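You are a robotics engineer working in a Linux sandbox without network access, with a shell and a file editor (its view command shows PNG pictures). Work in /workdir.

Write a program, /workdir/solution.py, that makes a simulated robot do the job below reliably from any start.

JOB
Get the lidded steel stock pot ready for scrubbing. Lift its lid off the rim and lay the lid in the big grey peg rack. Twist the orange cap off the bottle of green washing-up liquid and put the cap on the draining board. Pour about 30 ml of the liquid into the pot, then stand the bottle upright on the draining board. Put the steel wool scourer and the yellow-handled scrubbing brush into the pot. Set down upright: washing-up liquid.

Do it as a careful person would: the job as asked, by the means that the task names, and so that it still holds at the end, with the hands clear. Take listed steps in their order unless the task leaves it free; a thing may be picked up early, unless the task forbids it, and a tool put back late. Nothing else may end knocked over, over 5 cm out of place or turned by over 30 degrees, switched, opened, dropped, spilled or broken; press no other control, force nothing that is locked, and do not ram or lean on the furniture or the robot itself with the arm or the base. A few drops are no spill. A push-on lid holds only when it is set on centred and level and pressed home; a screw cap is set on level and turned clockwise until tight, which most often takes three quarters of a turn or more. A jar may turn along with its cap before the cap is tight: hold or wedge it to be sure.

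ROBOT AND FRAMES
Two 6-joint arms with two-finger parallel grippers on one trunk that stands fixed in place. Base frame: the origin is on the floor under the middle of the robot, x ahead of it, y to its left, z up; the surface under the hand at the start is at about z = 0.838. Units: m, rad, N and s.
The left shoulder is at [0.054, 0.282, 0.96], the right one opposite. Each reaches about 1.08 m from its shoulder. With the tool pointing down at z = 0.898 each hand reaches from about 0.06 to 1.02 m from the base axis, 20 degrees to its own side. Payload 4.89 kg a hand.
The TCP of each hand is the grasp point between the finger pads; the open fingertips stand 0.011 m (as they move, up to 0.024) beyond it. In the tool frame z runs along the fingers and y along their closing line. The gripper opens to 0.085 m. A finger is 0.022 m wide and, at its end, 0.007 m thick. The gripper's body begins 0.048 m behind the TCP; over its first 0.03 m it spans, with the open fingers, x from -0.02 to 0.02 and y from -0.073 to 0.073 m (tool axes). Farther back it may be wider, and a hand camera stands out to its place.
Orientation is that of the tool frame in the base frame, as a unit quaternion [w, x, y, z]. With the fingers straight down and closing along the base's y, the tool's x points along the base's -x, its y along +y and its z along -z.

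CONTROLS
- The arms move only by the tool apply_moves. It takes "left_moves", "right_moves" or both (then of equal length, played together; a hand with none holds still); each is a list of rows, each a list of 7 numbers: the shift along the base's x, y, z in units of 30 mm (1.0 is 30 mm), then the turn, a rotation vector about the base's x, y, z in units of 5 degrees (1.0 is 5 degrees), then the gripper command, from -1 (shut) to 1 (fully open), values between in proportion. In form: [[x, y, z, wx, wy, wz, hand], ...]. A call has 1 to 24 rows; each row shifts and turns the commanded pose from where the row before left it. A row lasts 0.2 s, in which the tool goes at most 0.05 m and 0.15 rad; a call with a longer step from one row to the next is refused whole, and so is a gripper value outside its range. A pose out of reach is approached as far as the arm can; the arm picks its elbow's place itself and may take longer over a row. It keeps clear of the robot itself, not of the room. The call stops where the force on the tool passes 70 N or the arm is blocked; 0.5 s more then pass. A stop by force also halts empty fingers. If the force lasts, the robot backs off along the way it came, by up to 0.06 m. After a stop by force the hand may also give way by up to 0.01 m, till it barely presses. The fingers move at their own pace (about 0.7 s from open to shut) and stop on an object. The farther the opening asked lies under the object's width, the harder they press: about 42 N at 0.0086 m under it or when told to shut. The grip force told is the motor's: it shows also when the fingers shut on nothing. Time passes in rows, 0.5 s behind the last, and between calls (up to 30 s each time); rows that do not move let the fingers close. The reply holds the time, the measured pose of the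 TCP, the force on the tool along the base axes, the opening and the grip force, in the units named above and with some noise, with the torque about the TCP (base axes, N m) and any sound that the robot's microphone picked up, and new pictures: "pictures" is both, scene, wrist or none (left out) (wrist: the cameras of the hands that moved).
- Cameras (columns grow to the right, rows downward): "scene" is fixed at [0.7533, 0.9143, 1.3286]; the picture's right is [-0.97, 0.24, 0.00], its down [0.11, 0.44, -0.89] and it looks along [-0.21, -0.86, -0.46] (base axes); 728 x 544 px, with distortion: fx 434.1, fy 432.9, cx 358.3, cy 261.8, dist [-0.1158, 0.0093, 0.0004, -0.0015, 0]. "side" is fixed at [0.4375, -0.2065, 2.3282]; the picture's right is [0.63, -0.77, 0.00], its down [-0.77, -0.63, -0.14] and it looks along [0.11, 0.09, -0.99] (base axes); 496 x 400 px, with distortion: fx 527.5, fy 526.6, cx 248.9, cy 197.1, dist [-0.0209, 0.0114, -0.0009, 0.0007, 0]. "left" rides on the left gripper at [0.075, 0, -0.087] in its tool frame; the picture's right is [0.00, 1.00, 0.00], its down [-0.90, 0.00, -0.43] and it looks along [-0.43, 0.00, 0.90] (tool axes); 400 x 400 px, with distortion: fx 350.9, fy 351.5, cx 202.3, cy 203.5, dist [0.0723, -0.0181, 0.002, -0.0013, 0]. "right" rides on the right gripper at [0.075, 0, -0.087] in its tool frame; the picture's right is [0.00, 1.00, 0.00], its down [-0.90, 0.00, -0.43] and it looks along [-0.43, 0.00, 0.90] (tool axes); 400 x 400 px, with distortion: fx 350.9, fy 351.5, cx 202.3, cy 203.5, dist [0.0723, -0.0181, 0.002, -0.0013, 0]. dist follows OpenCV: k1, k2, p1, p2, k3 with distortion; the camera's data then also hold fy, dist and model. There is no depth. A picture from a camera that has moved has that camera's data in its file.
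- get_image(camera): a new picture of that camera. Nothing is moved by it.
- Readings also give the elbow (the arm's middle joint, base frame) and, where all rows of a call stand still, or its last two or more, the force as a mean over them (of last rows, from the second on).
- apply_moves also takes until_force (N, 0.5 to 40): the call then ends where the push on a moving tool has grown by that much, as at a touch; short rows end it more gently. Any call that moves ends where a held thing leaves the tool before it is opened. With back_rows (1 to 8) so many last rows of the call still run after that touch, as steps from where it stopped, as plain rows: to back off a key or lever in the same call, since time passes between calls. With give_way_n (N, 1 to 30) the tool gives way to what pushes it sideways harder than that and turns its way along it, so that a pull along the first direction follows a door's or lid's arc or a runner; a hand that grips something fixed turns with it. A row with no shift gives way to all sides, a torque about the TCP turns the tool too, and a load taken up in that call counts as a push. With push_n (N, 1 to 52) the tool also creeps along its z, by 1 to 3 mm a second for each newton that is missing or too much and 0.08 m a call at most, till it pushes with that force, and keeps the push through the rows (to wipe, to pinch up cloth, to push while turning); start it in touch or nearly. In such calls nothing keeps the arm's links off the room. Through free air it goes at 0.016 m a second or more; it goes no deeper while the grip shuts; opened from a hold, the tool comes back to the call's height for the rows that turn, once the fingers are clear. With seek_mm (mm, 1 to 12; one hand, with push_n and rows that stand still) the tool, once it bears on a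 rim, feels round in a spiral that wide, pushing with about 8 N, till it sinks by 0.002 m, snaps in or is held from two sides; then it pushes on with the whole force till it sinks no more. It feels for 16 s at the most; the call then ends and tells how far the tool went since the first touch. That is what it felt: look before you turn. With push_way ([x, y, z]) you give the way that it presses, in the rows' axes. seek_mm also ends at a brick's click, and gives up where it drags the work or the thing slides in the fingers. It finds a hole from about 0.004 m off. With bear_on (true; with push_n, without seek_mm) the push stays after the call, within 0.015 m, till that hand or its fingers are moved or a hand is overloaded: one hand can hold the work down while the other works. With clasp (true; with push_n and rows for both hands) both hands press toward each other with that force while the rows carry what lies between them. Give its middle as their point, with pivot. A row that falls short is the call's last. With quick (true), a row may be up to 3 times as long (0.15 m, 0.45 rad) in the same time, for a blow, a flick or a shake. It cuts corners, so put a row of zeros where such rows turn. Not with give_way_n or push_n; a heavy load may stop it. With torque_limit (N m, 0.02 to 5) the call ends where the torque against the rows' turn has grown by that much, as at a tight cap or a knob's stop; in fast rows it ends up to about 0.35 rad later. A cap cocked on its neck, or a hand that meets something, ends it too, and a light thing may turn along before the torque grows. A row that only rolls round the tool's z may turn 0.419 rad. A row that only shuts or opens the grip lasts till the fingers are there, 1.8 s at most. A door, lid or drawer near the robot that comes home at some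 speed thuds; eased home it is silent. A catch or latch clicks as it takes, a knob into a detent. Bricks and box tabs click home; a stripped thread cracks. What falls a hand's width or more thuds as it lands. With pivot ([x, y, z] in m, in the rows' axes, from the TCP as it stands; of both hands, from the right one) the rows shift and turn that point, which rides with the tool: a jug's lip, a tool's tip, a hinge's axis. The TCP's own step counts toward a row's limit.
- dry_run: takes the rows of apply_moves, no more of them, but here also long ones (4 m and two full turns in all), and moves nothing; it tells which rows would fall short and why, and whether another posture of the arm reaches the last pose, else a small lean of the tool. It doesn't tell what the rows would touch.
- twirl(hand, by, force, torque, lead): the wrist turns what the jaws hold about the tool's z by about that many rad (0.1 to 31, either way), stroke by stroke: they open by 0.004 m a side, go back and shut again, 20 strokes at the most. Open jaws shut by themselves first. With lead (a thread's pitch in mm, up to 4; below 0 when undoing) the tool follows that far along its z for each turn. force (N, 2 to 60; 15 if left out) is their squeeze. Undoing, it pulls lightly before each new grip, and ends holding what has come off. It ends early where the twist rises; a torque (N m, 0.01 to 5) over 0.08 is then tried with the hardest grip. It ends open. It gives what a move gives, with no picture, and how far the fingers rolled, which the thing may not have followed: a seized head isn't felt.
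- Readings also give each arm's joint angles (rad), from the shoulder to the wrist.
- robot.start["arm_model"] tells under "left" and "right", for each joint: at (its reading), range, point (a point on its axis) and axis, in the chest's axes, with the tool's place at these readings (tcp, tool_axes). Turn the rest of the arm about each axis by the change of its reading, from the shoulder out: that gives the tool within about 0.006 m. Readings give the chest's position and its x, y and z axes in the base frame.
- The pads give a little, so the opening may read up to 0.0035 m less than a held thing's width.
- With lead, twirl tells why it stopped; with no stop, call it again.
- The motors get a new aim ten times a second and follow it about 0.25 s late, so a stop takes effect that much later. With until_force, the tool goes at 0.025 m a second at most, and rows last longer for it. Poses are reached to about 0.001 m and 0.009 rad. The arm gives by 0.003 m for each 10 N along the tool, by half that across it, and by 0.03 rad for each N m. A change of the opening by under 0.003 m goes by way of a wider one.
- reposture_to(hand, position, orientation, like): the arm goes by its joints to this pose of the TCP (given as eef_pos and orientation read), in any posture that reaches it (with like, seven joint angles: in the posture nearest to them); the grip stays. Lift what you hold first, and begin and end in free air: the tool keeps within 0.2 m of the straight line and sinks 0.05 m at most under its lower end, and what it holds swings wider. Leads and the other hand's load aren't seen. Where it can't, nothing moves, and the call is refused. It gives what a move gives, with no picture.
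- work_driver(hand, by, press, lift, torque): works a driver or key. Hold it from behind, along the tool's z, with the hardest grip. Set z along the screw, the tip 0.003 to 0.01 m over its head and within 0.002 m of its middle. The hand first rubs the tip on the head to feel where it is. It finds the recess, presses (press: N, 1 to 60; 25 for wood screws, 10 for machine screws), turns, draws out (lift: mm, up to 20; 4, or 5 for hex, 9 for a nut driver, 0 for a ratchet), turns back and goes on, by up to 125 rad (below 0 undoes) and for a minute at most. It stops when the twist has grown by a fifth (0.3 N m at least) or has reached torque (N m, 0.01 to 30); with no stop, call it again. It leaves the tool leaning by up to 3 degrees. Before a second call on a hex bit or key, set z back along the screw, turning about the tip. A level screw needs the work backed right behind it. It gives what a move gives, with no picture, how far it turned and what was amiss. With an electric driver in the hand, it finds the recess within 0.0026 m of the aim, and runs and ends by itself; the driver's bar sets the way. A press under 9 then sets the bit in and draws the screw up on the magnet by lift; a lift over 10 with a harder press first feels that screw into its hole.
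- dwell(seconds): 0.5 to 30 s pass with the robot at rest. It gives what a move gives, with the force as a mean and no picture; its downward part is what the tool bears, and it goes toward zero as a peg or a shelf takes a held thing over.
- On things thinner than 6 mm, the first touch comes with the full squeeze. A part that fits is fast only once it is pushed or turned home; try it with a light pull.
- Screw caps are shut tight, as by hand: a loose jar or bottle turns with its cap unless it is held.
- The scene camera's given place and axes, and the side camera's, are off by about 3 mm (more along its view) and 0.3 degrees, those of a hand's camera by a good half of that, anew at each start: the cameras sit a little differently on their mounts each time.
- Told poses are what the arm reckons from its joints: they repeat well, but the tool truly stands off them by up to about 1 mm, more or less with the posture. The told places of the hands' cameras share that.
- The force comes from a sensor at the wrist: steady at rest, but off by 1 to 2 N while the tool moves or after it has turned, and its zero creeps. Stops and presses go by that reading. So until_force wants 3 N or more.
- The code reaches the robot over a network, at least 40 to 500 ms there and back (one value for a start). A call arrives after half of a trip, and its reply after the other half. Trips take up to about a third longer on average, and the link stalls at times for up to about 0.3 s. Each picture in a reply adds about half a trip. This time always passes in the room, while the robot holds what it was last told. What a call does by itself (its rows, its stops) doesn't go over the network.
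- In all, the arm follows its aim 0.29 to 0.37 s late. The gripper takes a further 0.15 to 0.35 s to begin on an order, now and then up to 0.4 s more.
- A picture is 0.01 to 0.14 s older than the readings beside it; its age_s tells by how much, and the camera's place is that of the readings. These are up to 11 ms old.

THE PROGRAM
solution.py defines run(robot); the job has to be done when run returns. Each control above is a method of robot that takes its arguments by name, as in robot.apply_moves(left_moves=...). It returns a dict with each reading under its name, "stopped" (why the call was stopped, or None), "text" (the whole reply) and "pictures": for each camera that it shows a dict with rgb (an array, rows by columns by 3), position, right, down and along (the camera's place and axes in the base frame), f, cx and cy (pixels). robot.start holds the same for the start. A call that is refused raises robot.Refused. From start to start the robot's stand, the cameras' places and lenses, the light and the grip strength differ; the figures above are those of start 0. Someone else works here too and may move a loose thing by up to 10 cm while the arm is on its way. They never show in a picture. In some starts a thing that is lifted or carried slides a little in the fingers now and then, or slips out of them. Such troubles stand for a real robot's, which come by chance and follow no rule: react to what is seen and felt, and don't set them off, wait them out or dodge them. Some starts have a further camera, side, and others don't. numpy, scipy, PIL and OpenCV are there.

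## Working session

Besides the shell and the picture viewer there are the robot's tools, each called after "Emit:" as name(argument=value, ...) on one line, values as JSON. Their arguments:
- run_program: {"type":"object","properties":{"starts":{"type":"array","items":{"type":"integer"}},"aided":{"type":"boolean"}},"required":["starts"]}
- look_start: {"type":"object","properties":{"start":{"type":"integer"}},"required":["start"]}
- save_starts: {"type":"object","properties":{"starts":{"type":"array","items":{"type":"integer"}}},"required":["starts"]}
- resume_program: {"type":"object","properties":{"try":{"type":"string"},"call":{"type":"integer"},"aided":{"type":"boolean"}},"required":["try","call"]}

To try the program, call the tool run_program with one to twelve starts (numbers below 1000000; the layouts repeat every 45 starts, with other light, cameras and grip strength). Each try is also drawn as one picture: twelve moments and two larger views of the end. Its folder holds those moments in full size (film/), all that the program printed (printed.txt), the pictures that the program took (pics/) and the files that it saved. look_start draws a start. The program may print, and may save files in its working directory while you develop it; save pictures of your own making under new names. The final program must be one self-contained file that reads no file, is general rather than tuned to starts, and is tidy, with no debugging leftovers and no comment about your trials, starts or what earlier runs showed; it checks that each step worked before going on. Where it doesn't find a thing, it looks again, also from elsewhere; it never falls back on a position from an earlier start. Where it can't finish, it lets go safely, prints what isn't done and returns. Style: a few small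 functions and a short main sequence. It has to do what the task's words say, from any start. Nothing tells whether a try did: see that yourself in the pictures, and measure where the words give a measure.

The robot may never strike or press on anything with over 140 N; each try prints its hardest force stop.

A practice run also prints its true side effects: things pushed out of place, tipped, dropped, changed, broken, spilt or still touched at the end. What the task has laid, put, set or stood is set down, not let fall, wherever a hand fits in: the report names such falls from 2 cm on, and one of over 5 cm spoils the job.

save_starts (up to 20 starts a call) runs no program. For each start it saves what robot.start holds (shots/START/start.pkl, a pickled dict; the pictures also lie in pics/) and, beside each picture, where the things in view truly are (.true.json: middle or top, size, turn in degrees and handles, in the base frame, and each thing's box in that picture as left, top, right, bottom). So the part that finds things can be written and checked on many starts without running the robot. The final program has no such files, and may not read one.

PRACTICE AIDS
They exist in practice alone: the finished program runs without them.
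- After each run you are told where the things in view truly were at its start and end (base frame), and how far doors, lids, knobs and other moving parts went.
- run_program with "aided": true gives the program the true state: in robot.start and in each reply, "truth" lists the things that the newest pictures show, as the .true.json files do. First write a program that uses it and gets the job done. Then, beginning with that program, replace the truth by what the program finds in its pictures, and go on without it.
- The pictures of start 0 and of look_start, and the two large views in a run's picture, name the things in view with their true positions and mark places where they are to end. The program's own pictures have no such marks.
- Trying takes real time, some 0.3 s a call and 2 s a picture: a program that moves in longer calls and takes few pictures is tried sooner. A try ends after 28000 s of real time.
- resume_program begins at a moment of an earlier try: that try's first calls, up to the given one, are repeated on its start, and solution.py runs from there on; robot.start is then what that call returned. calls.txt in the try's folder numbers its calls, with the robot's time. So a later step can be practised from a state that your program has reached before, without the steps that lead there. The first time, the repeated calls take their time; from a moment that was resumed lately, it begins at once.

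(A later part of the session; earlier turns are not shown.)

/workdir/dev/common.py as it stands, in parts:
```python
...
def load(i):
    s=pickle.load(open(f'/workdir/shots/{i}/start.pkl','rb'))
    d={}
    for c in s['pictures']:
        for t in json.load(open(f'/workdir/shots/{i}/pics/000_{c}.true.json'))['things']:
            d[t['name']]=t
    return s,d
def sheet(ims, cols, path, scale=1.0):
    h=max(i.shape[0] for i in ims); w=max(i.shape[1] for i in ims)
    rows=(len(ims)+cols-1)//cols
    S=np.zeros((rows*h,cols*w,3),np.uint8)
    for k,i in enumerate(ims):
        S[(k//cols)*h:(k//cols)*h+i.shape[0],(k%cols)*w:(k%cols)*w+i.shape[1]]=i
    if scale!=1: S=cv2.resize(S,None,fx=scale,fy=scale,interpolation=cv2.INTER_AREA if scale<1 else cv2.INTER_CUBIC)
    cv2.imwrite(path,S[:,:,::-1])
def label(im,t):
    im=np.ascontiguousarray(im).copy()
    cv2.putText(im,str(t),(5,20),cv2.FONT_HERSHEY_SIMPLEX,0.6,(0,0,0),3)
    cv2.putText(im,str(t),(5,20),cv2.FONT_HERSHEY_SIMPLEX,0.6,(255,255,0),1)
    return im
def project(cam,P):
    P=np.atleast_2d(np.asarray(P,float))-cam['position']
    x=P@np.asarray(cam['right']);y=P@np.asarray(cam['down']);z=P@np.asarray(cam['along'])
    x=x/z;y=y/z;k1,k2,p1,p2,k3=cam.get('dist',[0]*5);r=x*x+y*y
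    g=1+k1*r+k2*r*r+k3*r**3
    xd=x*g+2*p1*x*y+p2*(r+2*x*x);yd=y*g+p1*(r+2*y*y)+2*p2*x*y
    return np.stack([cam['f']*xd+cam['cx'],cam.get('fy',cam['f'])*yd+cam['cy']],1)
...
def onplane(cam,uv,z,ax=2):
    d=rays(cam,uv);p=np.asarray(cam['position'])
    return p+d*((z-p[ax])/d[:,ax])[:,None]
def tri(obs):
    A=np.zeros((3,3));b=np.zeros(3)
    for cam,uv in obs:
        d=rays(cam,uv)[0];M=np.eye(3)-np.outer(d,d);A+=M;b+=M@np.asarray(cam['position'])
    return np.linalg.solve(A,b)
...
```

View /workdir/view/crops.png

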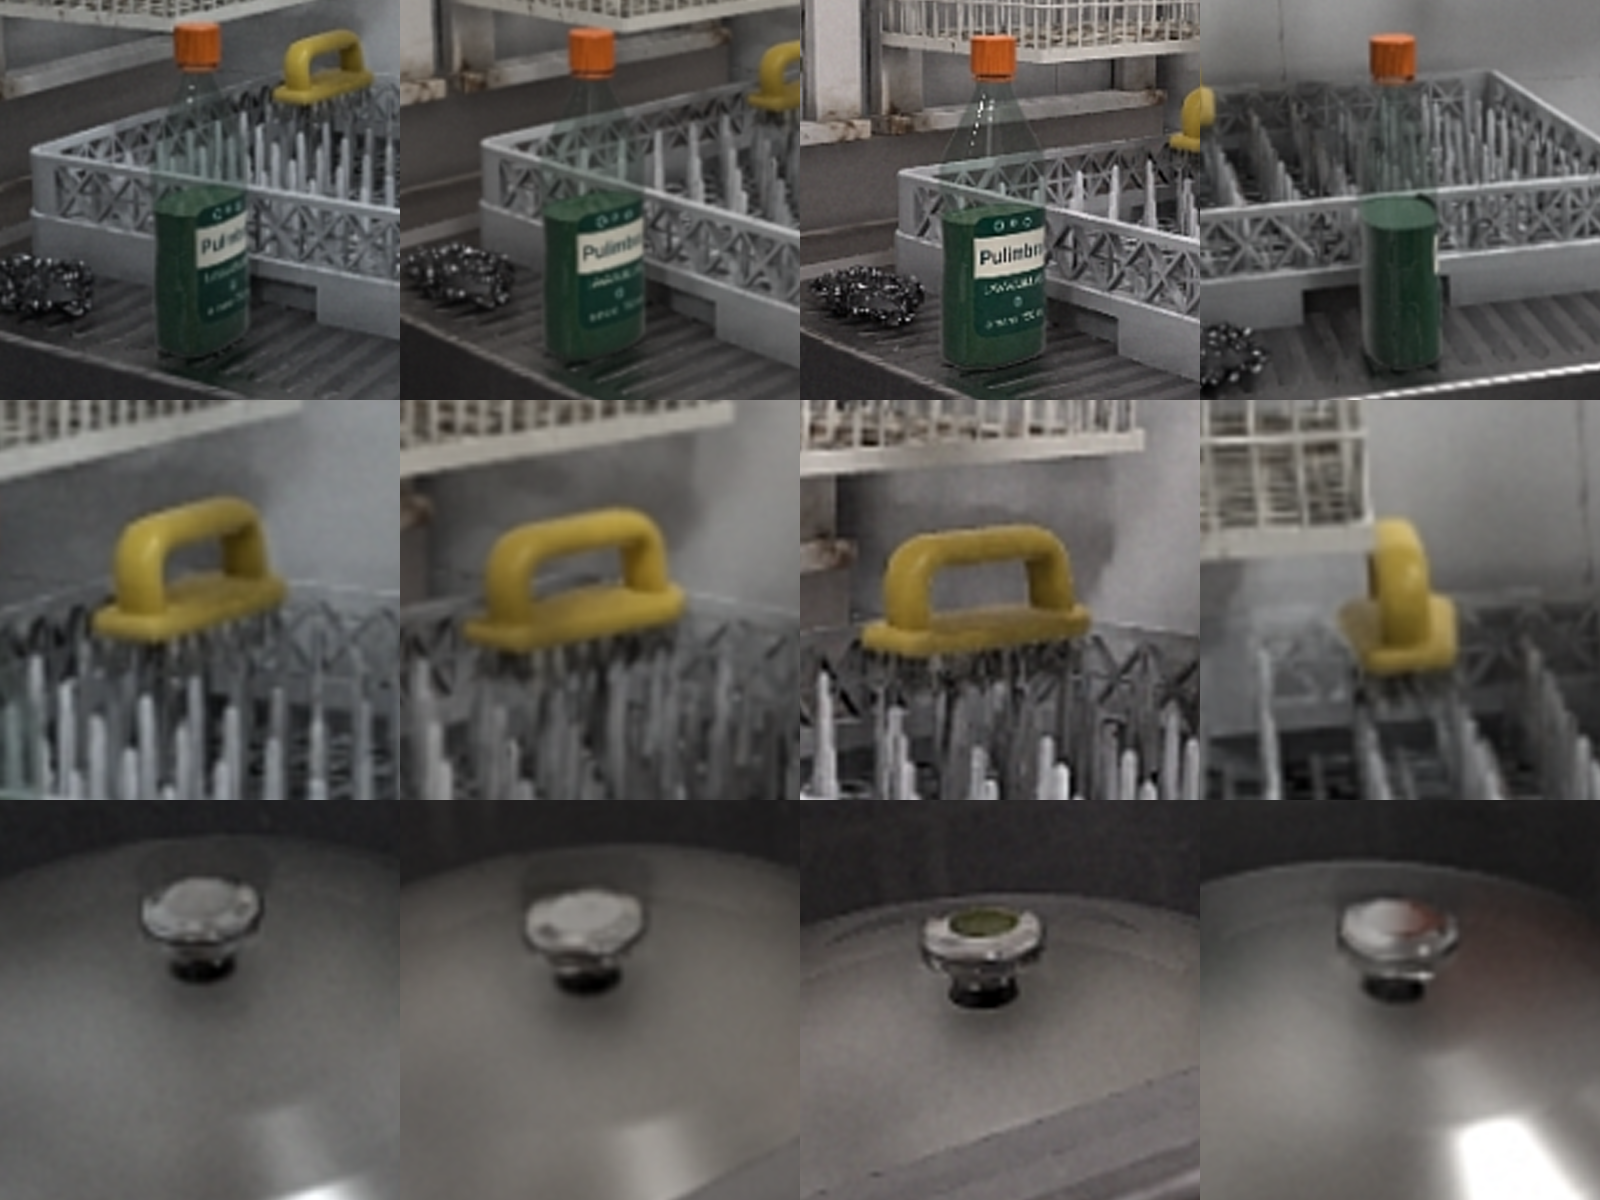

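```bash
cd /workdir/dev; cat >> common.py <<'E'
def gridded(im,s=2,step=50,box=None):
    x0,y0,x1,y1=box or (0,0,im.shape[1],im.shape[0])
    M=np.array([[s,0,-s*x0],[0,s,-s*y0]],float)
    o=cv2.warpAffine(im,M,(int(s*(x1-x0)),int(s*(y1-y0))),flags=cv2.INTER_CUBIC)
    for x in range((x0+step-1)//step*step,x1,step):
        for y in range((y0+step-1)//step*step,y1,step):
            cv2.drawMarker(o,(int(s*(x-x0)),int(s*(y-y0))),(255,0,0),cv2.MARKER_CROSS,7,1)
        cv2.putText(o,str(x),(int(s*(x-x0))-10,12),0,0.4,(255,0,0),1)
    for y in range((y0+step-1)//step*step,y1,step):
        cv2.putText(o,str(y),(2,int(s*(y-y0))+4),0,0.4,(255,0,0),1)
    return o
E
python3 -c "
from common import *
ims=[]
for i in (8,10,7,9):
    s,d=load(i)
    ims.append(label(gridded(s['pictures']['scene']['rgb'],2,50,(0,0,480,330)),'     %d'%i))
sheet(ims,2,'../view/crops.png')
"
```

```text
(no output)
```

View /workdir/view/crops.png

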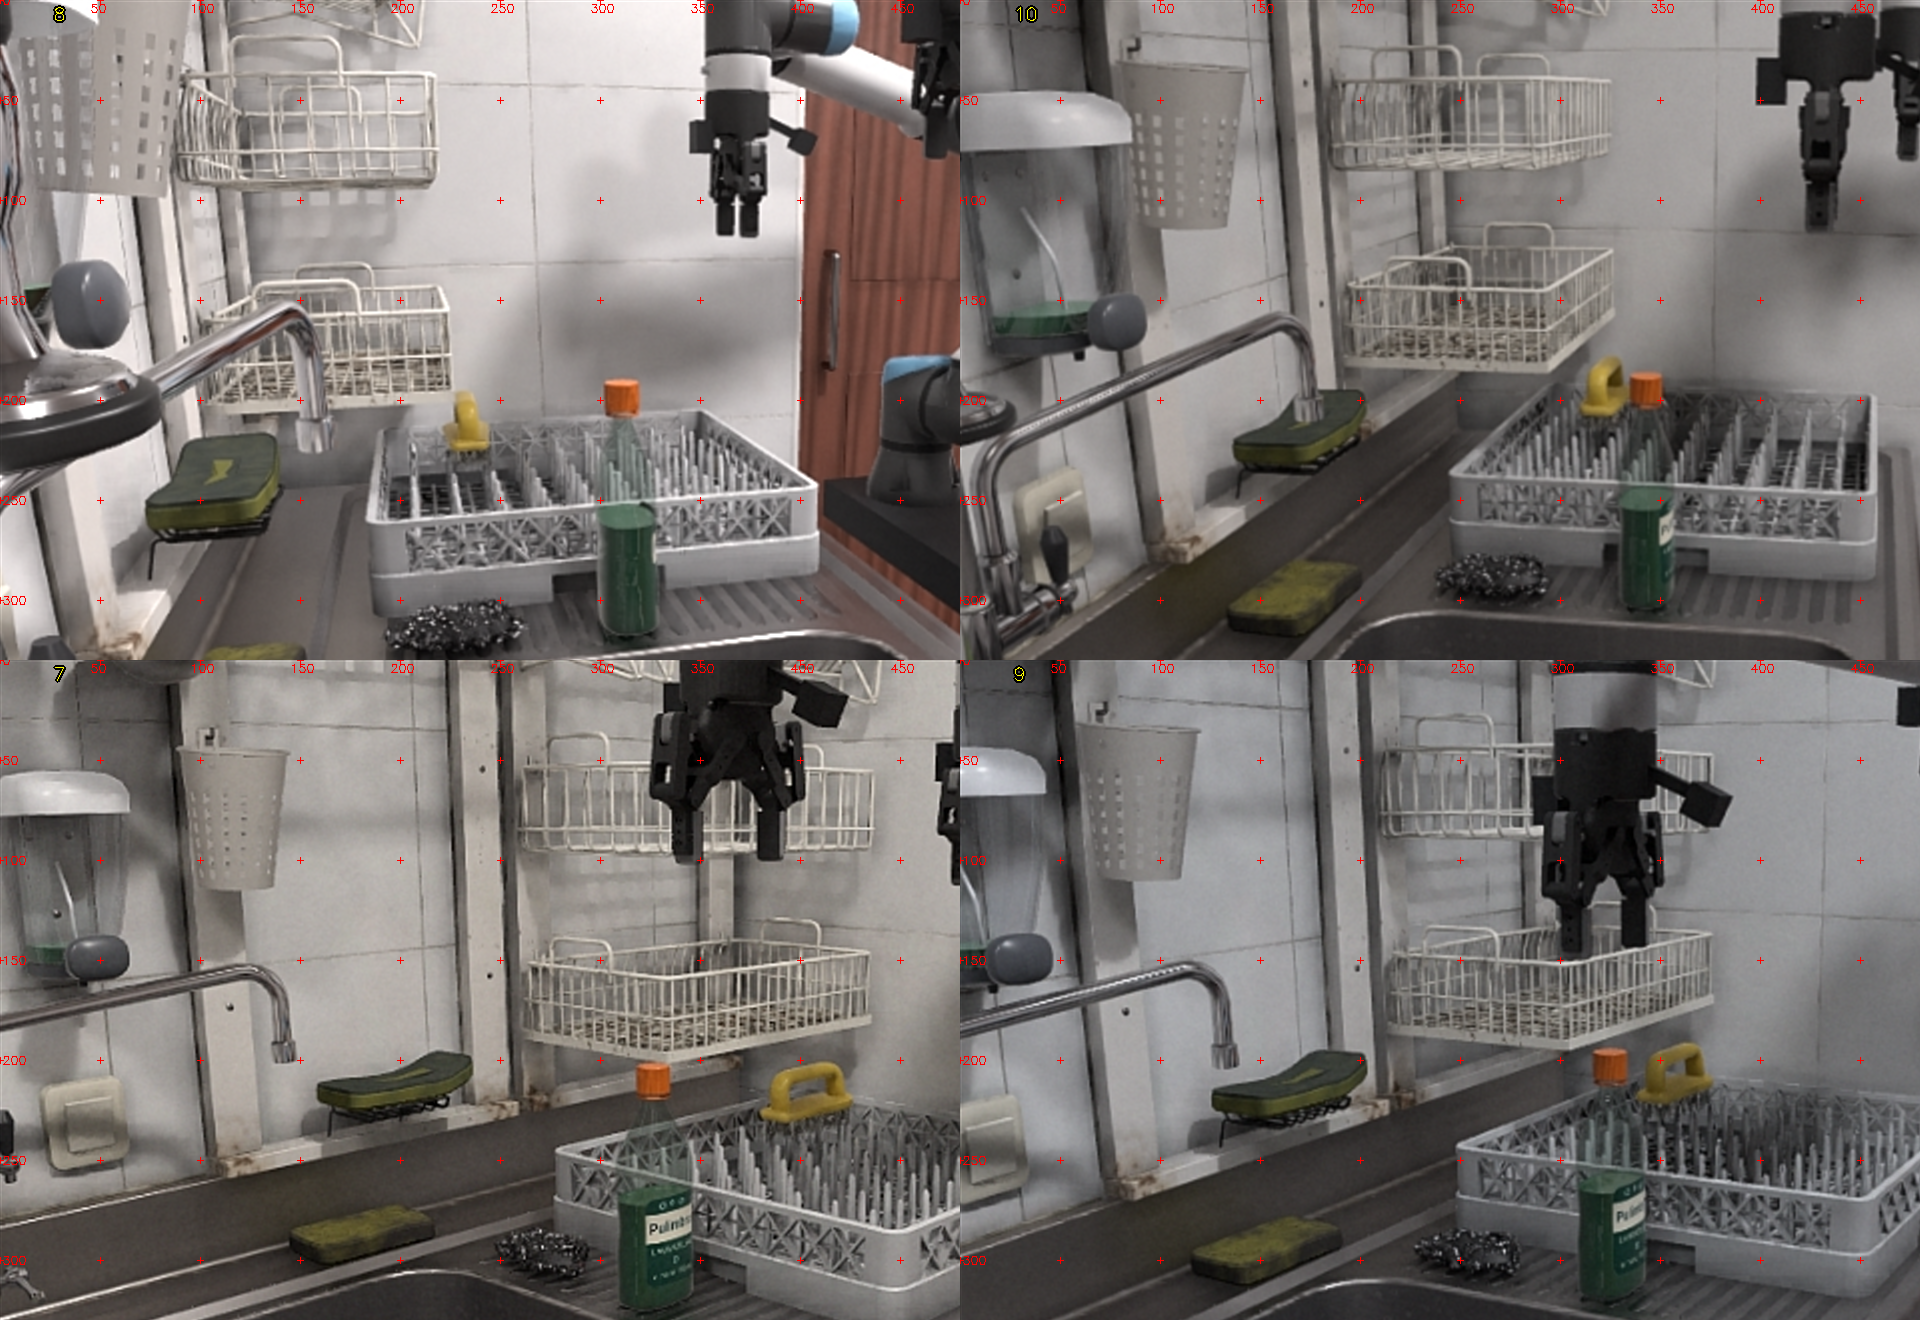

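```bash
cd /workdir/dev; python3 -c "
from common import *
np.set_printoptions(precision=3,suppress=True)
C={}
for i in (8,10,7,9):
    s,d=load(i); c=dict(s['pictures']['scene']); c['position']=c['position']-[0,d['lid']['centre'][1]-0.01,0]; C[i]=c
P={'b1 near bottom':{8:(452,402),10:(590,372),7:(660,400),9:(610,388)},
'b1 near top':{8:(448,313),10:(587,291),7:(655,318),9:(607,303)},
'b1 far top':{8:(441,288),10:(653,250),7:(868,288),9:(750,272)},
'b2 near top':{8:(436,73),10:(587,77)},
'b2 near bot':{8:(436,183),10:(587,167)},
'b2 far bot':{7:(873,188),10:(650,158)},
'spout':{8:(315,450),10:(349,420),7:(284,401),9:(266,408)},
'taptop':{8:(290,303),10:(320,313),7:(250,305),9:(228,302)},
'b3':{8:(420,47),10:(640,13),7:(876,42),9:(710,27)},
'cup bottom front':{8:(165,195),10:(268,226),7:(272,228),9:(220,219)},
'cup top front':{10:(289,68),7:(292,92),9:(242,70)},
'sponge front':{10:(407,395),7:(472,398),9:(407,397)},
}
for n,o in P.items():
    X=tri([(C[i],np.array(u)/2) for i,u in o.items()])
    print(n,X,[np.round(np.linalg.norm(project(C[i],X)[0]-np.array(u)/2),1) for i,u in o.items()])
print('wall edge', onplane(C[8],[(401,130)],-0.65,1), onplane(C[8],[(401,130)],-0.60,1))
"
```

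```text
b1 near bottom [ 0.776 -0.16   1.053] [np.float64(3.5), np.float64(3.5), np.float64(4.1), np.float64(2.0)]
b1 near top [ 0.774 -0.152  1.149] [np.float64(3.8), np.float64(3.2), np.float64(4.0), np.float64(2.2)]
b1 far top [ 0.774 -0.557  1.15 ] [np.float64(2.2), np.float64(2.1), np.float64(4.2), np.float64(1.0)]
b2 near top [ 0.776 -0.212  1.388] [np.float64(1.2), np.float64(1.0)]
b2 near bot [ 0.783 -0.237  1.281] [np.float64(1.1), np.float64(1.0)]
b2 far bot [ 0.771 -0.556  1.286] [np.float64(3.1), np.float64(2.8)]
spout [0.88  0.266 1.099] [np.float64(1.9), np.float64(2.0), np.float64(3.1), np.float64(1.4)]
taptop [0.884 0.294 1.196] [np.float64(2.1), np.float64(1.3), np.float64(2.4), np.float64(1.5)]
b3 [ 0.79  -0.545  1.474] [np.float64(2.9), np.float64(3.6), np.float64(9.3), np.float64(13.8)]
cup bottom front [0.963 0.218 1.261] [np.float64(1.1), np.float64(1.7), np.float64(2.7), np.float64(1.4)]
cup top front [0.937 0.202 1.395] [np.float64(1.2), np.float64(2.3), np.float64(1.9)]
sponge front [ 0.935 -0.005  1.058] [np.float64(1.8), np.float64(3.1), np.float64(1.5)]
wall edge [[ 0.195 -0.65   1.171]] [[ 0.215 -0.6    1.173]]
```

```bash
cd /workdir/dev; cat > kin.py <<'E'
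import numpy as np, pickle
from scipy.spatial.transform import Rotation as Rot
M=pickle.load(open('/workdir/shots/0/start.pkl','rb'))['arm_model']
CH=np.array([0,0,0.96])
def fk(h,q):
    m=M[h];R=np.eye(3);t=np.zeros(3);pts=[];axs=[]
    for i in range(7):
        a=np.array(m['axis'][i]);p=np.array(m['point'][i])
        pts.append(R@p+t+CH);axs.append(R@a)
        if np.linalg.norm(a)<.5: continue
        r=Rot.from_rotvec(a/np.linalg.norm(a)*(q[i]-m['at'][i])).as_matrix()
        t=t+R@(p-r@p);R=R@r
    return R@np.array(m['tcp'])+t+CH,R@np.array(m['tool_axes']).T,np.array(pts),np.array(axs)
def ik(h,p,R,q):
    q=np.array(q,float)
    for _ in range(60):
        P,Q,pts,axs=fk(h,q)
        e=np.r_[p-P,Rot.from_matrix(R@Q.T).as_rotvec()]
        if np.linalg.norm(e)<1e-5: break
        J=np.vstack([np.cross(axs,P-pts).T,axs.T])
        dq=J.T@np.linalg.solve(J@J.T+1e-5*np.eye(6),e)
        q+=dq*min(1,0.3/np.abs(dq).max())
    return q,np.linalg.norm(e)
def follow(h,q,p,R,n=20):
    P,Q,_,_=fk(h,q);rv=Rot.from_matrix(R@Q.T).as_rotvec()
    for s in np.linspace(0,1,n+1)[1:]:
        q,e=ik(h,P+s*(np.array(p)-P),Rot.from_rotvec(s*rv).as_matrix()@Q,q)
    return q,e
def frame(z,x):
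    z=np.array(z,float);z/=np.linalg.norm(z);x=np.array(x,float);x-=z*(x@z);x/=np.linalg.norm(x)
    return np.stack([x,np.cross(z,x),z],1)
def rot(ax,deg): return Rot.from_euler(ax,deg,degrees=True).as_matrix()
DOWN=np.diag([-1.,1,-1])
def show(h,name,q,e):
    P,Q,pts,_=fk(h,q);r=np.array(M[h]['range'])
    print(name,h,'q',np.round(q[[0,1,3,4,5,6]],2),'OK' if np.all(q>=r[:,0])&np.all(q<=r[:,1])&(e<1e-3) else 'BAD','elbow',np.round(pts[3],2),'w1',np.round(pts[4],2),'w2',np.round(pts[5],2),'w3',np.round(P-Q[:,2]*0.242,2),'cam',np.round(P+Q@[.075,0,-.087],2))
E
python3 -c "
from kin import *
for dy in (0,0.1):
  h='left';q=np.array(M[h]['at'])
  for n,p,R in [('lid',[.594,.312,.8],DOWN),('rack',[.55,-.21,1.15],DOWN),('rack',[.55,-.21,.98],DOWN),('pre',[.63,.2,1.1],rot('z',-90)@DOWN),
   ('hold',[.63,.02,.93],rot('x',-70)@rot('z',-90)@DOWN),('pour',[.6,.45,.88],rot('x',20)@rot('z',-90)@DOWN),('scour',[.8,.01,.86],rot('x',-15)@DOWN),('pot',[.6,.32,.58],DOWN)]:
    q,e=follow(h,q,np.array(p)+[0,dy,0],R);show(h,n,q,e)
  h='right';q=np.array(M[h]['at'])
  for n,p,R in [('lid',[.594,.312,.8],DOWN),('rack',[.55,-.21,.98],DOWN),('cap',[.63,.01,1.07],DOWN),('pre',[.6,-.41,1.1],rot('z',90)@DOWN),('brush',[.76,-.41,1.0],rot('y',-55)@rot('z',90)@DOWN),('pre',[.6,-.41,1.1],rot('z',90)@DOWN),('pot',[.6,.32,.6],rot('z',90)@DOWN),('pot',[.6,.32,.6],DOWN),('pre',[.6,-.41,1.1],rot('z',-90)@DOWN),('brush',[.76,-.41,1.0],rot('y',-55)@rot('z',-90)@DOWN)]:
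    q,e=follow(h,q,np.array(p)+[0,dy,0],R);show(h,n,q,e)
"
```

```text
lid left q [-0.05  0.44  2.02  2.45  1.57 -0.05] OK elbow [0.24 0.42 1.35] w1 [0.49 0.43 1.04] w2 [0.49 0.31 1.04] w3 [0.59 0.31 1.04] cam [0.52 0.31 0.89]
rack left q [0.74 0.9  0.23 1.13 1.57 0.74] OK elbow [0.3  0.19 1.23] w1 [ 0.56 -0.05  1.39] w2 [ 0.48 -0.14  1.39] w3 [ 0.55 -0.21  1.39] cam [ 0.47 -0.21  1.24]
rack left q [0.74 0.77 0.9  1.68 1.57 0.74] OK elbow [0.27 0.21 1.26] w1 [ 0.56 -0.05  1.22] w2 [ 0.48 -0.14  1.22] w3 [ 0.55 -0.21  1.22] cam [ 0.47 -0.21  1.07]
pre left q [ 0.15  0.25  1.4   1.65  1.57 -1.42] OK elbow [0.16 0.4  1.37] w1 [0.55 0.34 1.34] w2 [0.53 0.21 1.34] w3 [0.63 0.2  1.34] cam [0.63 0.28 1.19]
hold left q [ 0.07  0.61  1.88  2.68  0.36 -1.38] OK elbow [0.3  0.4  1.31] w1 [0.54 0.38 0.99] w2 [0.53 0.25 0.99] w3 [0.63 0.25 1.01] cam [0.63 0.13 0.89]
pour left q [-0.15  0.32  1.98  2.36  1.92 -1.73] OK elbow [0.19 0.43 1.36] w1 [0.48 0.48 1.1 ] w2 [0.5  0.35 1.1 ] w3 [0.6  0.37 1.11] cam [0.6  0.49 0.99]
scour left q [0.27 0.92 1.   1.99 1.32 0.28] OK elbow [0.38 0.32 1.22] w1 [0.74 0.22 1.09] w2 [0.7  0.1  1.09] w3 [0.8  0.07 1.09] cam [0.72 0.03 0.94]
pot left q [-0.06  0.96  1.97  2.92  1.57 -0.06] OK elbow [0.41 0.43 1.2 ] w1 [0.49 0.44 0.82] w2 [0.5  0.31 0.82] w3 [0.6  0.32 0.82] cam [0.52 0.32 0.67]
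lid right q [0.79 1.27 0.41 1.68 1.57 0.79] OK elbow [ 0.34 -0.13  1.08] w1 [0.61 0.15 1.04] w2 [0.52 0.24 1.04] w3 [0.59 0.31 1.04] cam [0.52 0.31 0.89]
rack right q [0.15 0.14 1.85 1.99 1.57 0.15] OK elbow [ 0.12 -0.4   1.38] w1 [ 0.47 -0.35  1.22] w2 [ 0.45 -0.23  1.22] w3 [ 0.55 -0.21  1.22] cam [ 0.47 -0.21  1.07]
cap right q [0.46 0.52 1.1  1.62 1.57 0.46] OK elbow [ 0.24 -0.32  1.33] w1 [ 0.6  -0.15  1.31] w2 [ 0.54 -0.03  1.31] w3 [0.63 0.01 1.31] cam [0.55 0.01 1.16]
pre right q [-0.23  0.08  1.6   1.68  1.57 -1.8 ] OK elbow [ 0.09 -0.42  1.38] w1 [ 0.47 -0.51  1.34] w2 [ 0.5  -0.39  1.34] w3 [ 0.6  -0.41  1.34] cam [ 0.6  -0.49  1.19]
brush right q [-0.25  0.4   2.02  3.36  1.37 -1.72] OK elbow [ 0.22 -0.45  1.35] w1 [ 0.47 -0.52  1.06] w2 [ 0.5  -0.4   1.06] w3 [ 0.56 -0.41  1.14] cam [ 0.69 -0.48  1.05]
pre right q [-0.23  0.08  1.6   1.68  1.57 -1.8 ] OK elbow [ 0.09 -0.42  1.38] w1 [ 0.47 -0.51  1.34] w2 [ 0.5  -0.39  1.34] w3 [ 0.6  -0.41  1.34] cam [ 0.6  -0.48  1.19]
pot right q [ 0.79  1.64  0.15  1.79  1.57 -0.78] OK elbow [ 0.35 -0.11  0.93] w1 [0.62 0.16 0.84] w2 [0.53 0.25 0.84] w3 [0.6  0.32 0.84] cam [0.6  0.24 0.69]
pot right q [0.79 1.65 0.15 1.79 1.57 0.79] OK elbow [ 0.35 -0.11  0.93] w1 [0.62 0.16 0.84] w2 [0.53 0.25 0.84] w3 [0.6  0.32 0.84] cam [0.53 0.32 0.69]
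pre right q [-0.23  0.08  1.6   1.68  1.57  1.34] OK elbow [ 0.09 -0.42  1.38] w1 [ 0.47 -0.51  1.34] w2 [ 0.5  -0.39  1.34] w3 [ 0.6  -0.41  1.34] cam [ 0.6  -0.33  1.19]
brush right q [-0.25  0.4   2.02  3.36  1.37  1.43] OK elbow [ 0.22 -0.45  1.35] w1 [ 0.47 -0.52  1.06] w2 [ 0.5  -0.4   1.06] w3 [ 0.56 -0.41  1.14] cam [ 0.69 -0.33  1.05]
lid left q [-0.24  0.42  2.05  2.47  1.57 -0.24] OK elbow [0.23 0.45 1.35] w1 [0.47 0.51 1.04] w2 [0.5  0.39 1.04] w3 [0.59 0.41 1.04] cam [0.52 0.41 0.89]
rack left q [0.64 0.55 0.84 1.39 1.57 0.64] OK elbow [0.24 0.28 1.32] w1 [0.55 0.05 1.39] w2 [ 0.47 -0.05  1.39] w3 [ 0.55 -0.11  1.39] cam [ 0.47 -0.11  1.24]
rack left q [0.64 0.57 1.25 1.82 1.57 0.64] OK elbow [0.24 0.28 1.32] w1 [0.55 0.05 1.22] w2 [ 0.47 -0.05  1.22] w3 [ 0.55 -0.11  1.22] cam [ 0.47 -0.11  1.07]
pre left q [-0.02  0.18  1.48  1.66  1.57 -1.6 ] OK elbow [0.14 0.41 1.38] w1 [0.53 0.42 1.34] w2 [0.53 0.3  1.34] w3 [0.63 0.3  1.34] cam [0.63 0.38 1.19]
hold left q [-0.11  0.5   1.92  2.12  0.36 -1.88] OK elbow [0.26 0.43 1.33] w1 [0.52 0.46 1.04] w2 [0.53 0.34 1.04] w3 [0.63 0.35 1.01] cam [0.63 0.23 0.89]
pour left q [-0.34  0.33  1.99  2.44  1.9  -1.93] OK elbow [0.19 0.46 1.36] w1 [0.46 0.55 1.1 ] w2 [0.51 0.43 1.1 ] w3 [0.6  0.47 1.11] cam [0.6  0.59 0.99]
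scour left q [0.15 0.82 1.17 2.03 1.31 0.16] OK elbow [0.37 0.37 1.25] w1 [0.72 0.31 1.09] w2 [0.7  0.19 1.09] w3 [0.8  0.17 1.09] cam [0.72 0.13 0.94]
pot left q [-0.25  0.95  1.99  2.94  1.57 -0.25] OK elbow [0.4  0.5  1.21] w1 [0.47 0.52 0.82] w2 [0.5  0.4  0.82] w3 [0.6  0.42 0.82] cam [0.52 0.42 0.67]
lid right q [ 0.86  1.62 -0.3   1.33  1.57  0.86] BAD elbow [ 0.33 -0.09  0.94] w1 [0.58 0.2  1.03] w2 [0.48 0.28 1.03] w3 [0.55 0.35 1.03] cam [0.47 0.35 0.88]
rack right q [ 0.33  1.87 -1.72  0.15  1.57  0.33] BAD elbow [ 0.44 -0.28  0.83] w1 [ 0.5  -0.26  1.22] w2 [ 0.46 -0.14  1.22] w3 [ 0.55 -0.11  1.22] cam [ 0.47 -0.11  1.07]
cap right q [ 0.58  1.46 -0.79  0.67  1.57  0.58] BAD elbow [ 0.41 -0.18  1.01] w1 [ 0.62 -0.05  1.31] w2 [0.55 0.06 1.31] w3 [0.63 0.11 1.31] cam [0.55 0.11 1.16]
pre right q [-0.04  1.59 -1.57  0.02  1.57 -1.62] BAD elbow [ 0.48 -0.43  0.95] w1 [ 0.49 -0.43  1.34] w2 [ 0.5  -0.31  1.34] w3 [ 0.6  -0.31  1.34] cam [ 0.6  -0.39  1.19]
brush right q [-0.05  2.28 -1.98  1.26  1.53 -1.6 ] BAD elbow [ 0.38 -0.43  0.68] w1 [ 0.5  -0.43  1.06] w2 [ 0.5  -0.31  1.06] w3 [ 0.56 -0.31  1.14] cam [ 0.69 -0.39  1.05]
pre right q [-0.04  1.59 -1.57  0.02  1.57 -1.62] BAD elbow [ 0.48 -0.43  0.95] w1 [ 0.49 -0.43  1.34] w2 [ 0.5  -0.31  1.34] w3 [ 0.6  -0.31  1.34] cam [ 0.6  -0.39  1.19]
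pot right q [ 0.86  1.61  0.19  1.8   1.57 -0.71] BAD elbow [ 0.33 -0.09  0.94] w1 [0.58 0.2  0.85] w2 [0.48 0.28 0.85] w3 [0.55 0.36 0.85] cam [0.55 0.28 0.7 ]
pot right q [0.86 1.66 0.1  1.75 1.57 0.86] BAD elbow [ 0.33 -0.09  0.92] w1 [0.58 0.2  0.85] w2 [0.48 0.28 0.85] w3 [0.55 0.36 0.85] cam [0.47 0.36 0.7 ]
pre right q [-0.04  0.11  1.57  1.67  1.57  1.53] OK elbow [ 0.1  -0.41  1.38] w1 [ 0.49 -0.43  1.34] w2 [ 0.5  -0.31  1.34] w3 [ 0.6  -0.31  1.34] cam [ 0.6  -0.24  1.19]
brush right q [-0.05  0.42  1.98  3.36  1.53  1.54] OK elbow [ 0.24 -0.42  1.35] w1 [ 0.5  -0.43  1.06] w2 [ 0.5  -0.31  1.06] w3 [ 0.56 -0.31  1.14] cam [ 0.69 -0.23  1.05]
```

```bash
cd /workdir; cat > dev/lib0.py <<'E'
import numpy as np, cv2, time
from scipy.spatial.transform import Rotation as Rot
np.set_printoptions(precision=4,suppress=True,linewidth=200)
DOWN=np.diag([-1.,1,-1])
def rot(ax,deg): return Rot.from_euler(ax,deg,degrees=True).as_matrix()
class B:
    def __init__(s,robot):
        s.r=robot;s.last=robot.start
        s.grip={h:(-1 if robot.start[h+'_gripper_force']>10 else s.g(robot.start[h+'_finger_gap'])) for h in('left','right')}
    def g(s,w): return float(np.clip(w/0.085*2-1,-1,1))
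    def pose(s,h):
        q=s.last[h+'_orientation']
        return np.array(s.last[h+'_eef_pos']),Rot.from_quat([*q[1:],q[0]]).as_matrix()
    def log(s,h,t=''):
        l=s.last
        extra=[x for x in l['text'].split('\n') if not x.startswith(('left_','right_','chest','clock'))]
        print(f"{l['clock']:.1f}",t,h,l[h+'_eef_pos'],'F',l[h+'_wrist_force'],'M',l[h+'_moment'],'gap',l[h+'_finger_gap'],l[h+'_gripper_force'],l['stopped'] or '',' | '.join(extra)[:300])
    def rows(s,h,way,step=.04,turn=.12):
        P,Q=s.pose(h);rows=[]
        for p,R in way:
            p=P if p is None else np.array(p,float);R=Q if R is None else R
            rv=Rot.from_matrix(R@Q.T).as_rotvec();d=p-P
            n=int(max(1,np.ceil(np.linalg.norm(d)/step),np.ceil(np.linalg.norm(rv)/turn)))
            rows+=[[*(d/n/.03),*(np.degrees(rv)/n/5),s.grip[h]]]*n
            P,Q=p,R
        return [[float(v) for v in r] for r in rows]
    def path(s,h,way,step=.04,turn=.12,t='',**kw):
        rows=s.rows(h,way,step,turn)
        for i in range(0,len(rows),24):
            s.last=s.r.apply_moves(**{h+'_moves':rows[i:i+24]},**kw)
            if s.last['stopped']: break
        s.log(h,t);return s.last
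    def go(s,h,p=None,R=None,**kw): return s.path(h,[(p,R)],**kw)
    def by(s,h,d,**kw): return s.go(h,s.pose(h)[0]+d,**kw)
    def hand(s,h,w):
        s.grip[h]=s.g(w);s.last=s.r.apply_moves(**{h+'_moves':[[0]*6+[s.grip[h]]]*2});s.log(h,'grip')
    def pic(s,c): return s.r.get_image(camera=c)['pictures'][c]
    def dwell(s,h,t):
        s.last=s.r.dwell(seconds=t);s.log(h,'dwell')
E
cat > dev/e1.py <<'E'
def run(robot):
    b=B(robot);L,R='left','right'
    print(robot.start.get('truth'))
    b.go(L,[.5,.32,1.25],rot('y',15)@DOWN);b.pic(L)
    b.go(L,[.58,.32,1.0],rot('y',15)@DOWN);b.pic(L)
    r=robot.get_image(camera='left');print(r.keys(),r['text'])
    b.go(L,[.594,.312,.92],DOWN);b.pic(L)
    b.dwell(L,1);b.dwell(L,1);b.dwell(L,3)
    b.go(L,[.594,.312,.85],DOWN);b.pic(L)
    b.hand(L,.07)
    b.go(L,[.594,.312,.797],rot('y',-3)@DOWN,until_force=8);b.pic(L)
    b.hand(L,0);b.pic(L)
    b.by(L,[0,0,.03],step=.01);b.dwell(L,1)
    b.path(L,[([.594,.312,.95],DOWN),([.53,.3,1.19],DOWN)]);b.pic(L);b.pic('scene');b.dwell(L,1)
    b.path(L,[([.5,-.15,1.19],DOWN),([.55,-.23,1.06],DOWN)]);b.pic(L)
    b.go(L,[.55,-.23,.95],until_force=5);b.pic('scene');b.dwell(L,1)
    b.hand(L,.085)
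    b.path(L,[([.55,-.23,1.08],DOWN),([.5,-.15,1.19],DOWN)]);b.pic(L)
E
python3 - <<'E'
s=open('/workdir/dev/e1.py').read()
s=s.replace("    b.go(L,[.5,.32,1.25]","""    b.go(R,[.5,-.2,1.3],rot('y',15)@DOWN);b.pic(R)
    b.go(R,[.55,-.02,1.25],rot('y',10)@DOWN);b.pic(R)
    b.go(R,[.6,-.3,1.15],rot('y',-10)@DOWN);b.pic(R)
    b.go(R,[.62,-.4,1.12],rot('y',-15)@DOWN);b.pic(R)
    b.go(R,[.35,-.42,1.25],DOWN)
    b.go(L,[.5,.32,1.25]""")
open('/workdir/dev/e1.py','w').write(s)
E
cat dev/lib0.py dev/e1.py > solution.py; cd dev; python3 -c "
from kin import *
h='right';q=np.array(M[h]['at'])
for n,p,R in [('a',[.62,-.4,1.12],rot('y',-15)@DOWN),('park',[.35,-.42,1.25],DOWN),('park',[.25,-.25,1.2],DOWN),('park',[.2,-.2,1.15],DOWN)]:
    q,e=follow(h,q,np.array(p),R);show(h,n,q,e)
from common import *
s,d=load(0)
def ortho(cam,z,x0=0.1,x1=1.1,y0=-.8,y1=.7,res=.001):
    Y,X=np.meshgrid(np.arange(y1,y0,-res),np.arange(x1,x0,-res))
    uv=project(cam,np.stack([X.ravel(),Y.ravel(),np.full(X.size,z)],1)).reshape(*X.shape,2).astype(np.float32)
    return cv2.remap(cam['rgb'],uv[...,0],uv[...,1],cv2.INTER_CUBIC)
s,d=load(3)
sheet([gridded(ortho(s['pictures']['side'],.84),1,100)],1,'../view/crops.png')
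"
```

```text
a right q [-0.23 -0.01  1.73  1.97  1.51 -0.22] OK elbow [ 0.06 -0.41  1.38] w1 [ 0.43 -0.5   1.33] w2 [ 0.46 -0.38  1.33] w3 [ 0.56 -0.4   1.35] cam [ 0.53 -0.4   1.18]
park right q [-0.48 -0.49  1.65  1.16  1.57 -0.48] OK elbow [-0.12 -0.32  1.33] w1 [ 0.2  -0.49  1.49] w2 [ 0.26 -0.37  1.49] w3 [ 0.35 -0.42  1.49] cam [ 0.27 -0.42  1.34]
park right q [ 0.18 -0.63  1.84  1.21  1.57  0.18] OK elbow [-0.19 -0.46  1.3 ] w1 [ 0.17 -0.39  1.44] w2 [ 0.15 -0.27  1.44] w3 [ 0.25 -0.25  1.44] cam [ 0.17 -0.25  1.29]
park right q [ 0.46 -0.65  1.98  1.33  1.57  0.46] OK elbow [-0.17 -0.53  1.3 ] w1 [ 0.17 -0.36  1.39] w2 [ 0.11 -0.24  1.39] w3 [ 0.2  -0.2   1.39] cam [ 0.12 -0.2   1.24]
```

View /workdir/view/crops.png

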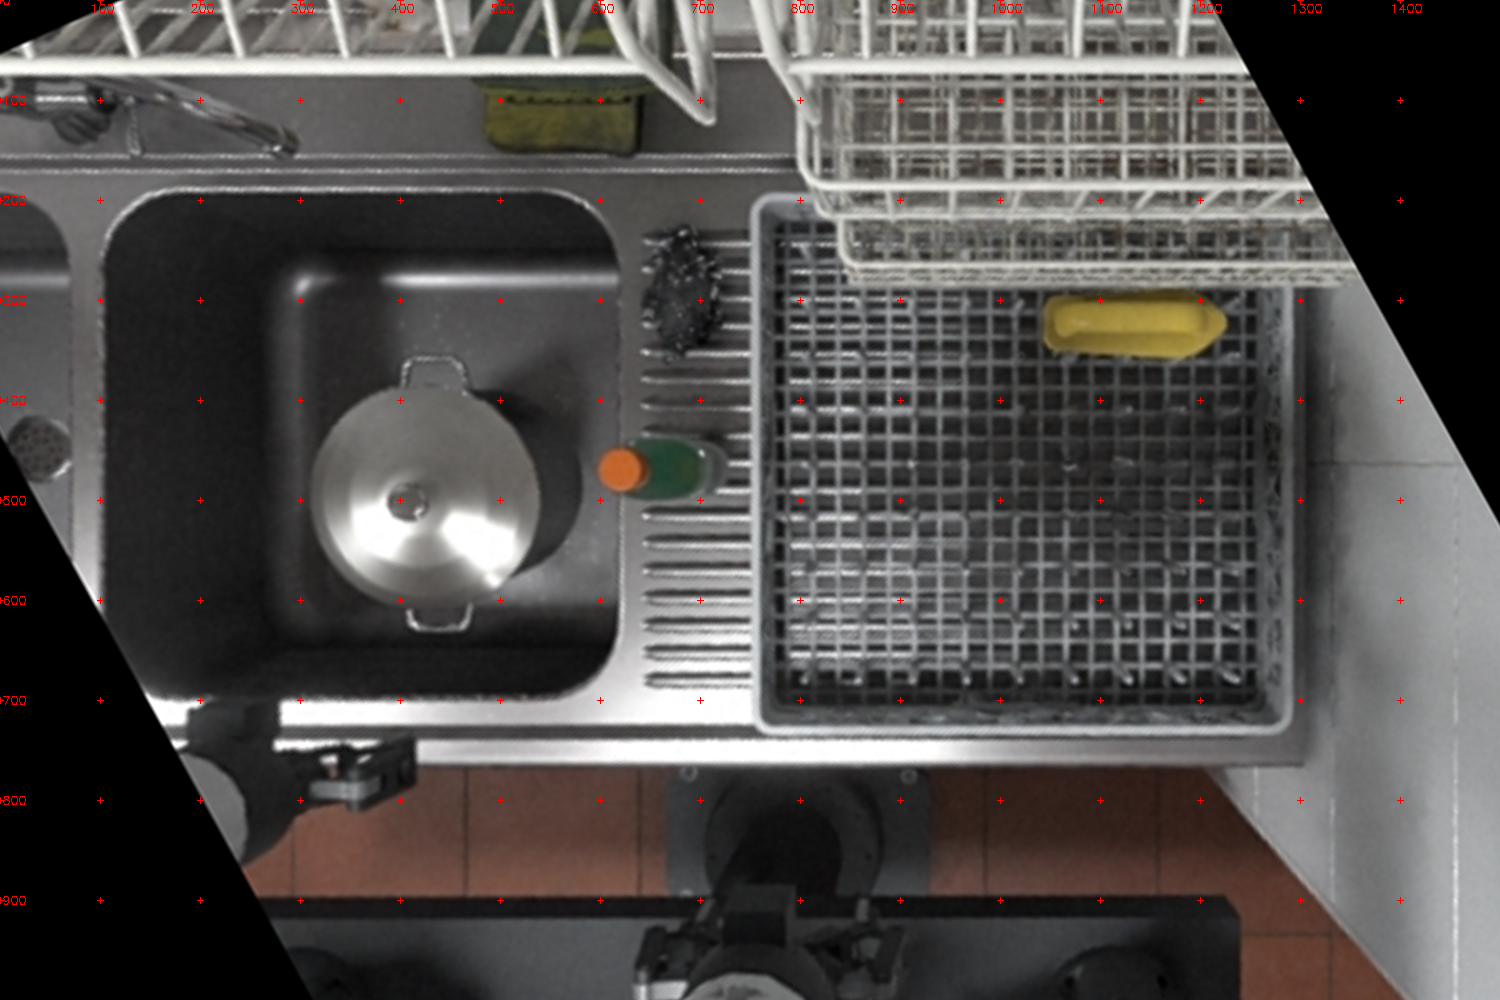

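```bash
cd /workdir; sed -i 's/\[.35,-.42,1.25\]/[.3,-.33,1.2]/; s/\[.62,-.4,1.12\]/[.62,-.38,1.12]/' dev/e1.py; cat dev/lib0.py dev/e1.py > solution.py
```

```text
(no output)
```

Emit:
run_program(starts=[0], aided=true)

```text
start 0: the program ran to its end; ended at 57 s after 40 calls; force stops 0; side effects: none; picture: runs/002_start0/film.png
truly, at the start (base frame, m): stock pot lid middle [0.596, 0.313, 0.768], turned -90.0 degrees; grey peg rack top [0.634, -0.316, 0.852], turned -90.0 degrees; washing-up liquid middle [0.63, 0.01, 0.96], turned -90.0 degrees; stock pot middle [0.604, 0.317, 0.65], turned 0.0 degrees; draining board top [0.64, -0.25, 0.84], turned -90.0 degrees; steel wool scourer middle [0.8, 0.01, 0.854], turned 0.0 degrees; scrubbing brush middle [0.76, -0.417, 0.967], turned -90.0 degrees; lid middle [0.63, 0.01, 1.071], turned -90.0 degrees
truly, at the end (base frame, m): stock pot lid middle [0.551, -0.229, 0.955], turned -90.0 degrees; grey peg rack top [0.634, -0.316, 0.852], turned -90.0 degrees; washing-up liquid middle [0.63, 0.01, 0.96], turned -90.0 degrees; stock pot middle [0.604, 0.317, 0.65], turned 0.0 degrees; draining board top [0.64, -0.25, 0.84], turned -90.0 degrees; steel wool scourer middle [0.8, 0.01, 0.854], turned 0.0 degrees; scrubbing brush middle [0.76, -0.417, 0.967], turned -90.0 degrees; lid middle [0.63, 0.01, 1.071], turned -90.0 degrees; grey peg rack middle [0.634, -0.316, 0.891], turned -90.0 degrees
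truly, parts that move: swing spout turns from 0 (shut) to 125 (open) degrees: 0 at the start, 0 to 0 on the way, 0 at the end; spout tap lever turns from 0 (shut) to 100 (open) degrees: 0 at the start, 0 to 0 on the way, 0 at the end; cold tap lever turns from 0 (shut) to 100 (open) degrees: 100 at the start, 100 to 100 on the way, 100 at the end; soap button slides from 0 (shut) to 12 (open) mm: -0 at the start, -0 to -0 on the way, -0 at the end
7]
18.6 dwell left [0.5943, 0.3121, 0.9199] F [0.2, -0.1, -0.1] M [0.03, 0.04, 0.01] gap 0.0853 0.0  
20.3 dwell left [0.5943, 0.3121, 0.92] F [0.1, -0.3, 0.0] M [0.05, 0.02, 0.02] gap 0.0853 0.0  
24.0 dwell left [0.5943, 0.3121, 0.92] F [0.0, -0.1, -0.1] M [0.02, -0.01, 0.0] gap 0.0853 0.0  
25.2  left [0.594, 0.3123, 0.8498] F [0.1, -0.4, 0.0] M [0.06, 0.04, 0.0] gap 0.0853 0.1  left joints allow a turn about the tool's z of: [2.967, -2.967]
27.0 grip left [0.594, 0.3123, 0.8498] F [0.1, 0.1, -0.5] M [0.0, 0.03, 0.0] gap 0.0706 0.1  left joints allow a turn about the tool's z of: [2.967, -2.967]
29.9  left [0.5945, 0.3118, 0.7966] F [-0.1, 0.2, 0.1] M [-0.04, -0.03, 0.02] gap 0.0706 0.0  left joints allow a turn about the tool's z of: [2.967, -2.967]
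32.6 grip left [0.5945, 0.3121, 0.7971] F [3.0, 0.6, 0.2] M [-0.07, -0.02, 0.0] gap 0.0407 41.7  left joints allow a turn about the tool's z of: [2.967, -2.967]
34.5  left [0.5941, 0.3116, 0.8266] F [0.3, 0.0, -3.5] M [-0.02, 0.04, -0.01] gap 0.0407 41.6  left joints allow a turn about the tool's z of: [2.967, -2.967]
36.1 dwell left [0.5942, 0.3115, 0.8266] F [-0.1, 0.1, -3.2] M [-0.03, -0.01, 0.0] gap 0.0407 41.4  
39.3  left [0.5303, 0.3001, 1.1906] F [-0.2, 0.0, -3.2] M [-0.01, -0.05, 0.0] gap 0.0407 41.8  left joints allow a turn about the tool's z of: [2.967, -2.967]
41.6 dwell left [0.5305, 0.3002, 1.1903] F [-0.1, 0.0, -3.4] M [-0.01, -0.02, 0.01] gap 0.0407 41.1  
45.7  left [0.5501, -0.2302, 1.061] F [-0.5, 0.0, -2.7] M [0.0, -0.08, 0.01] gap 0.0407 41.2  left joints allow a turn about the tool's z of: [3.665, -2.269]
50.1  left [0.5506, -0.2307, 0.9868] F [0.2, 0.1, -2.1] M [-0.06, 0.02, -0.02] gap 0.0407 41.5 stopped in row 3 (left hand): the force on the tool changed by as much as was asked; the commanded pose now lies on the row's line, as far along as the tool got left joints allow a turn about the tool's z of: [3.665, -2.269] | stopped in row 3 (left hand): the force on the tool changed by as much as was asked; the commanded pose now lies on the row's line, as far along as the tool got
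52.1 dwell left [0.5509, -0.2295, 0.9868] F [0.3, -0.2, -3.2] M [0.0, 0.03, 0.0] gap 0.0407 41.4  
54.1 grip left [0.551, -0.2295, 0.9867] F [0.2, -0.2, 0.0] M [0.02, 0.04, 0.0] gap 0.0853 0.1  left joints allow a turn about the tool's z of: [3.665, -2.269]
56.2  left [0.4993, -0.15, 1.1899] F [0.7, -0.7, -0.5] M [0.09, 0.08, 0.0] gap 0.0853 0.0  left joints allow a turn about the tool's z of: [3.665, -2.269]
```

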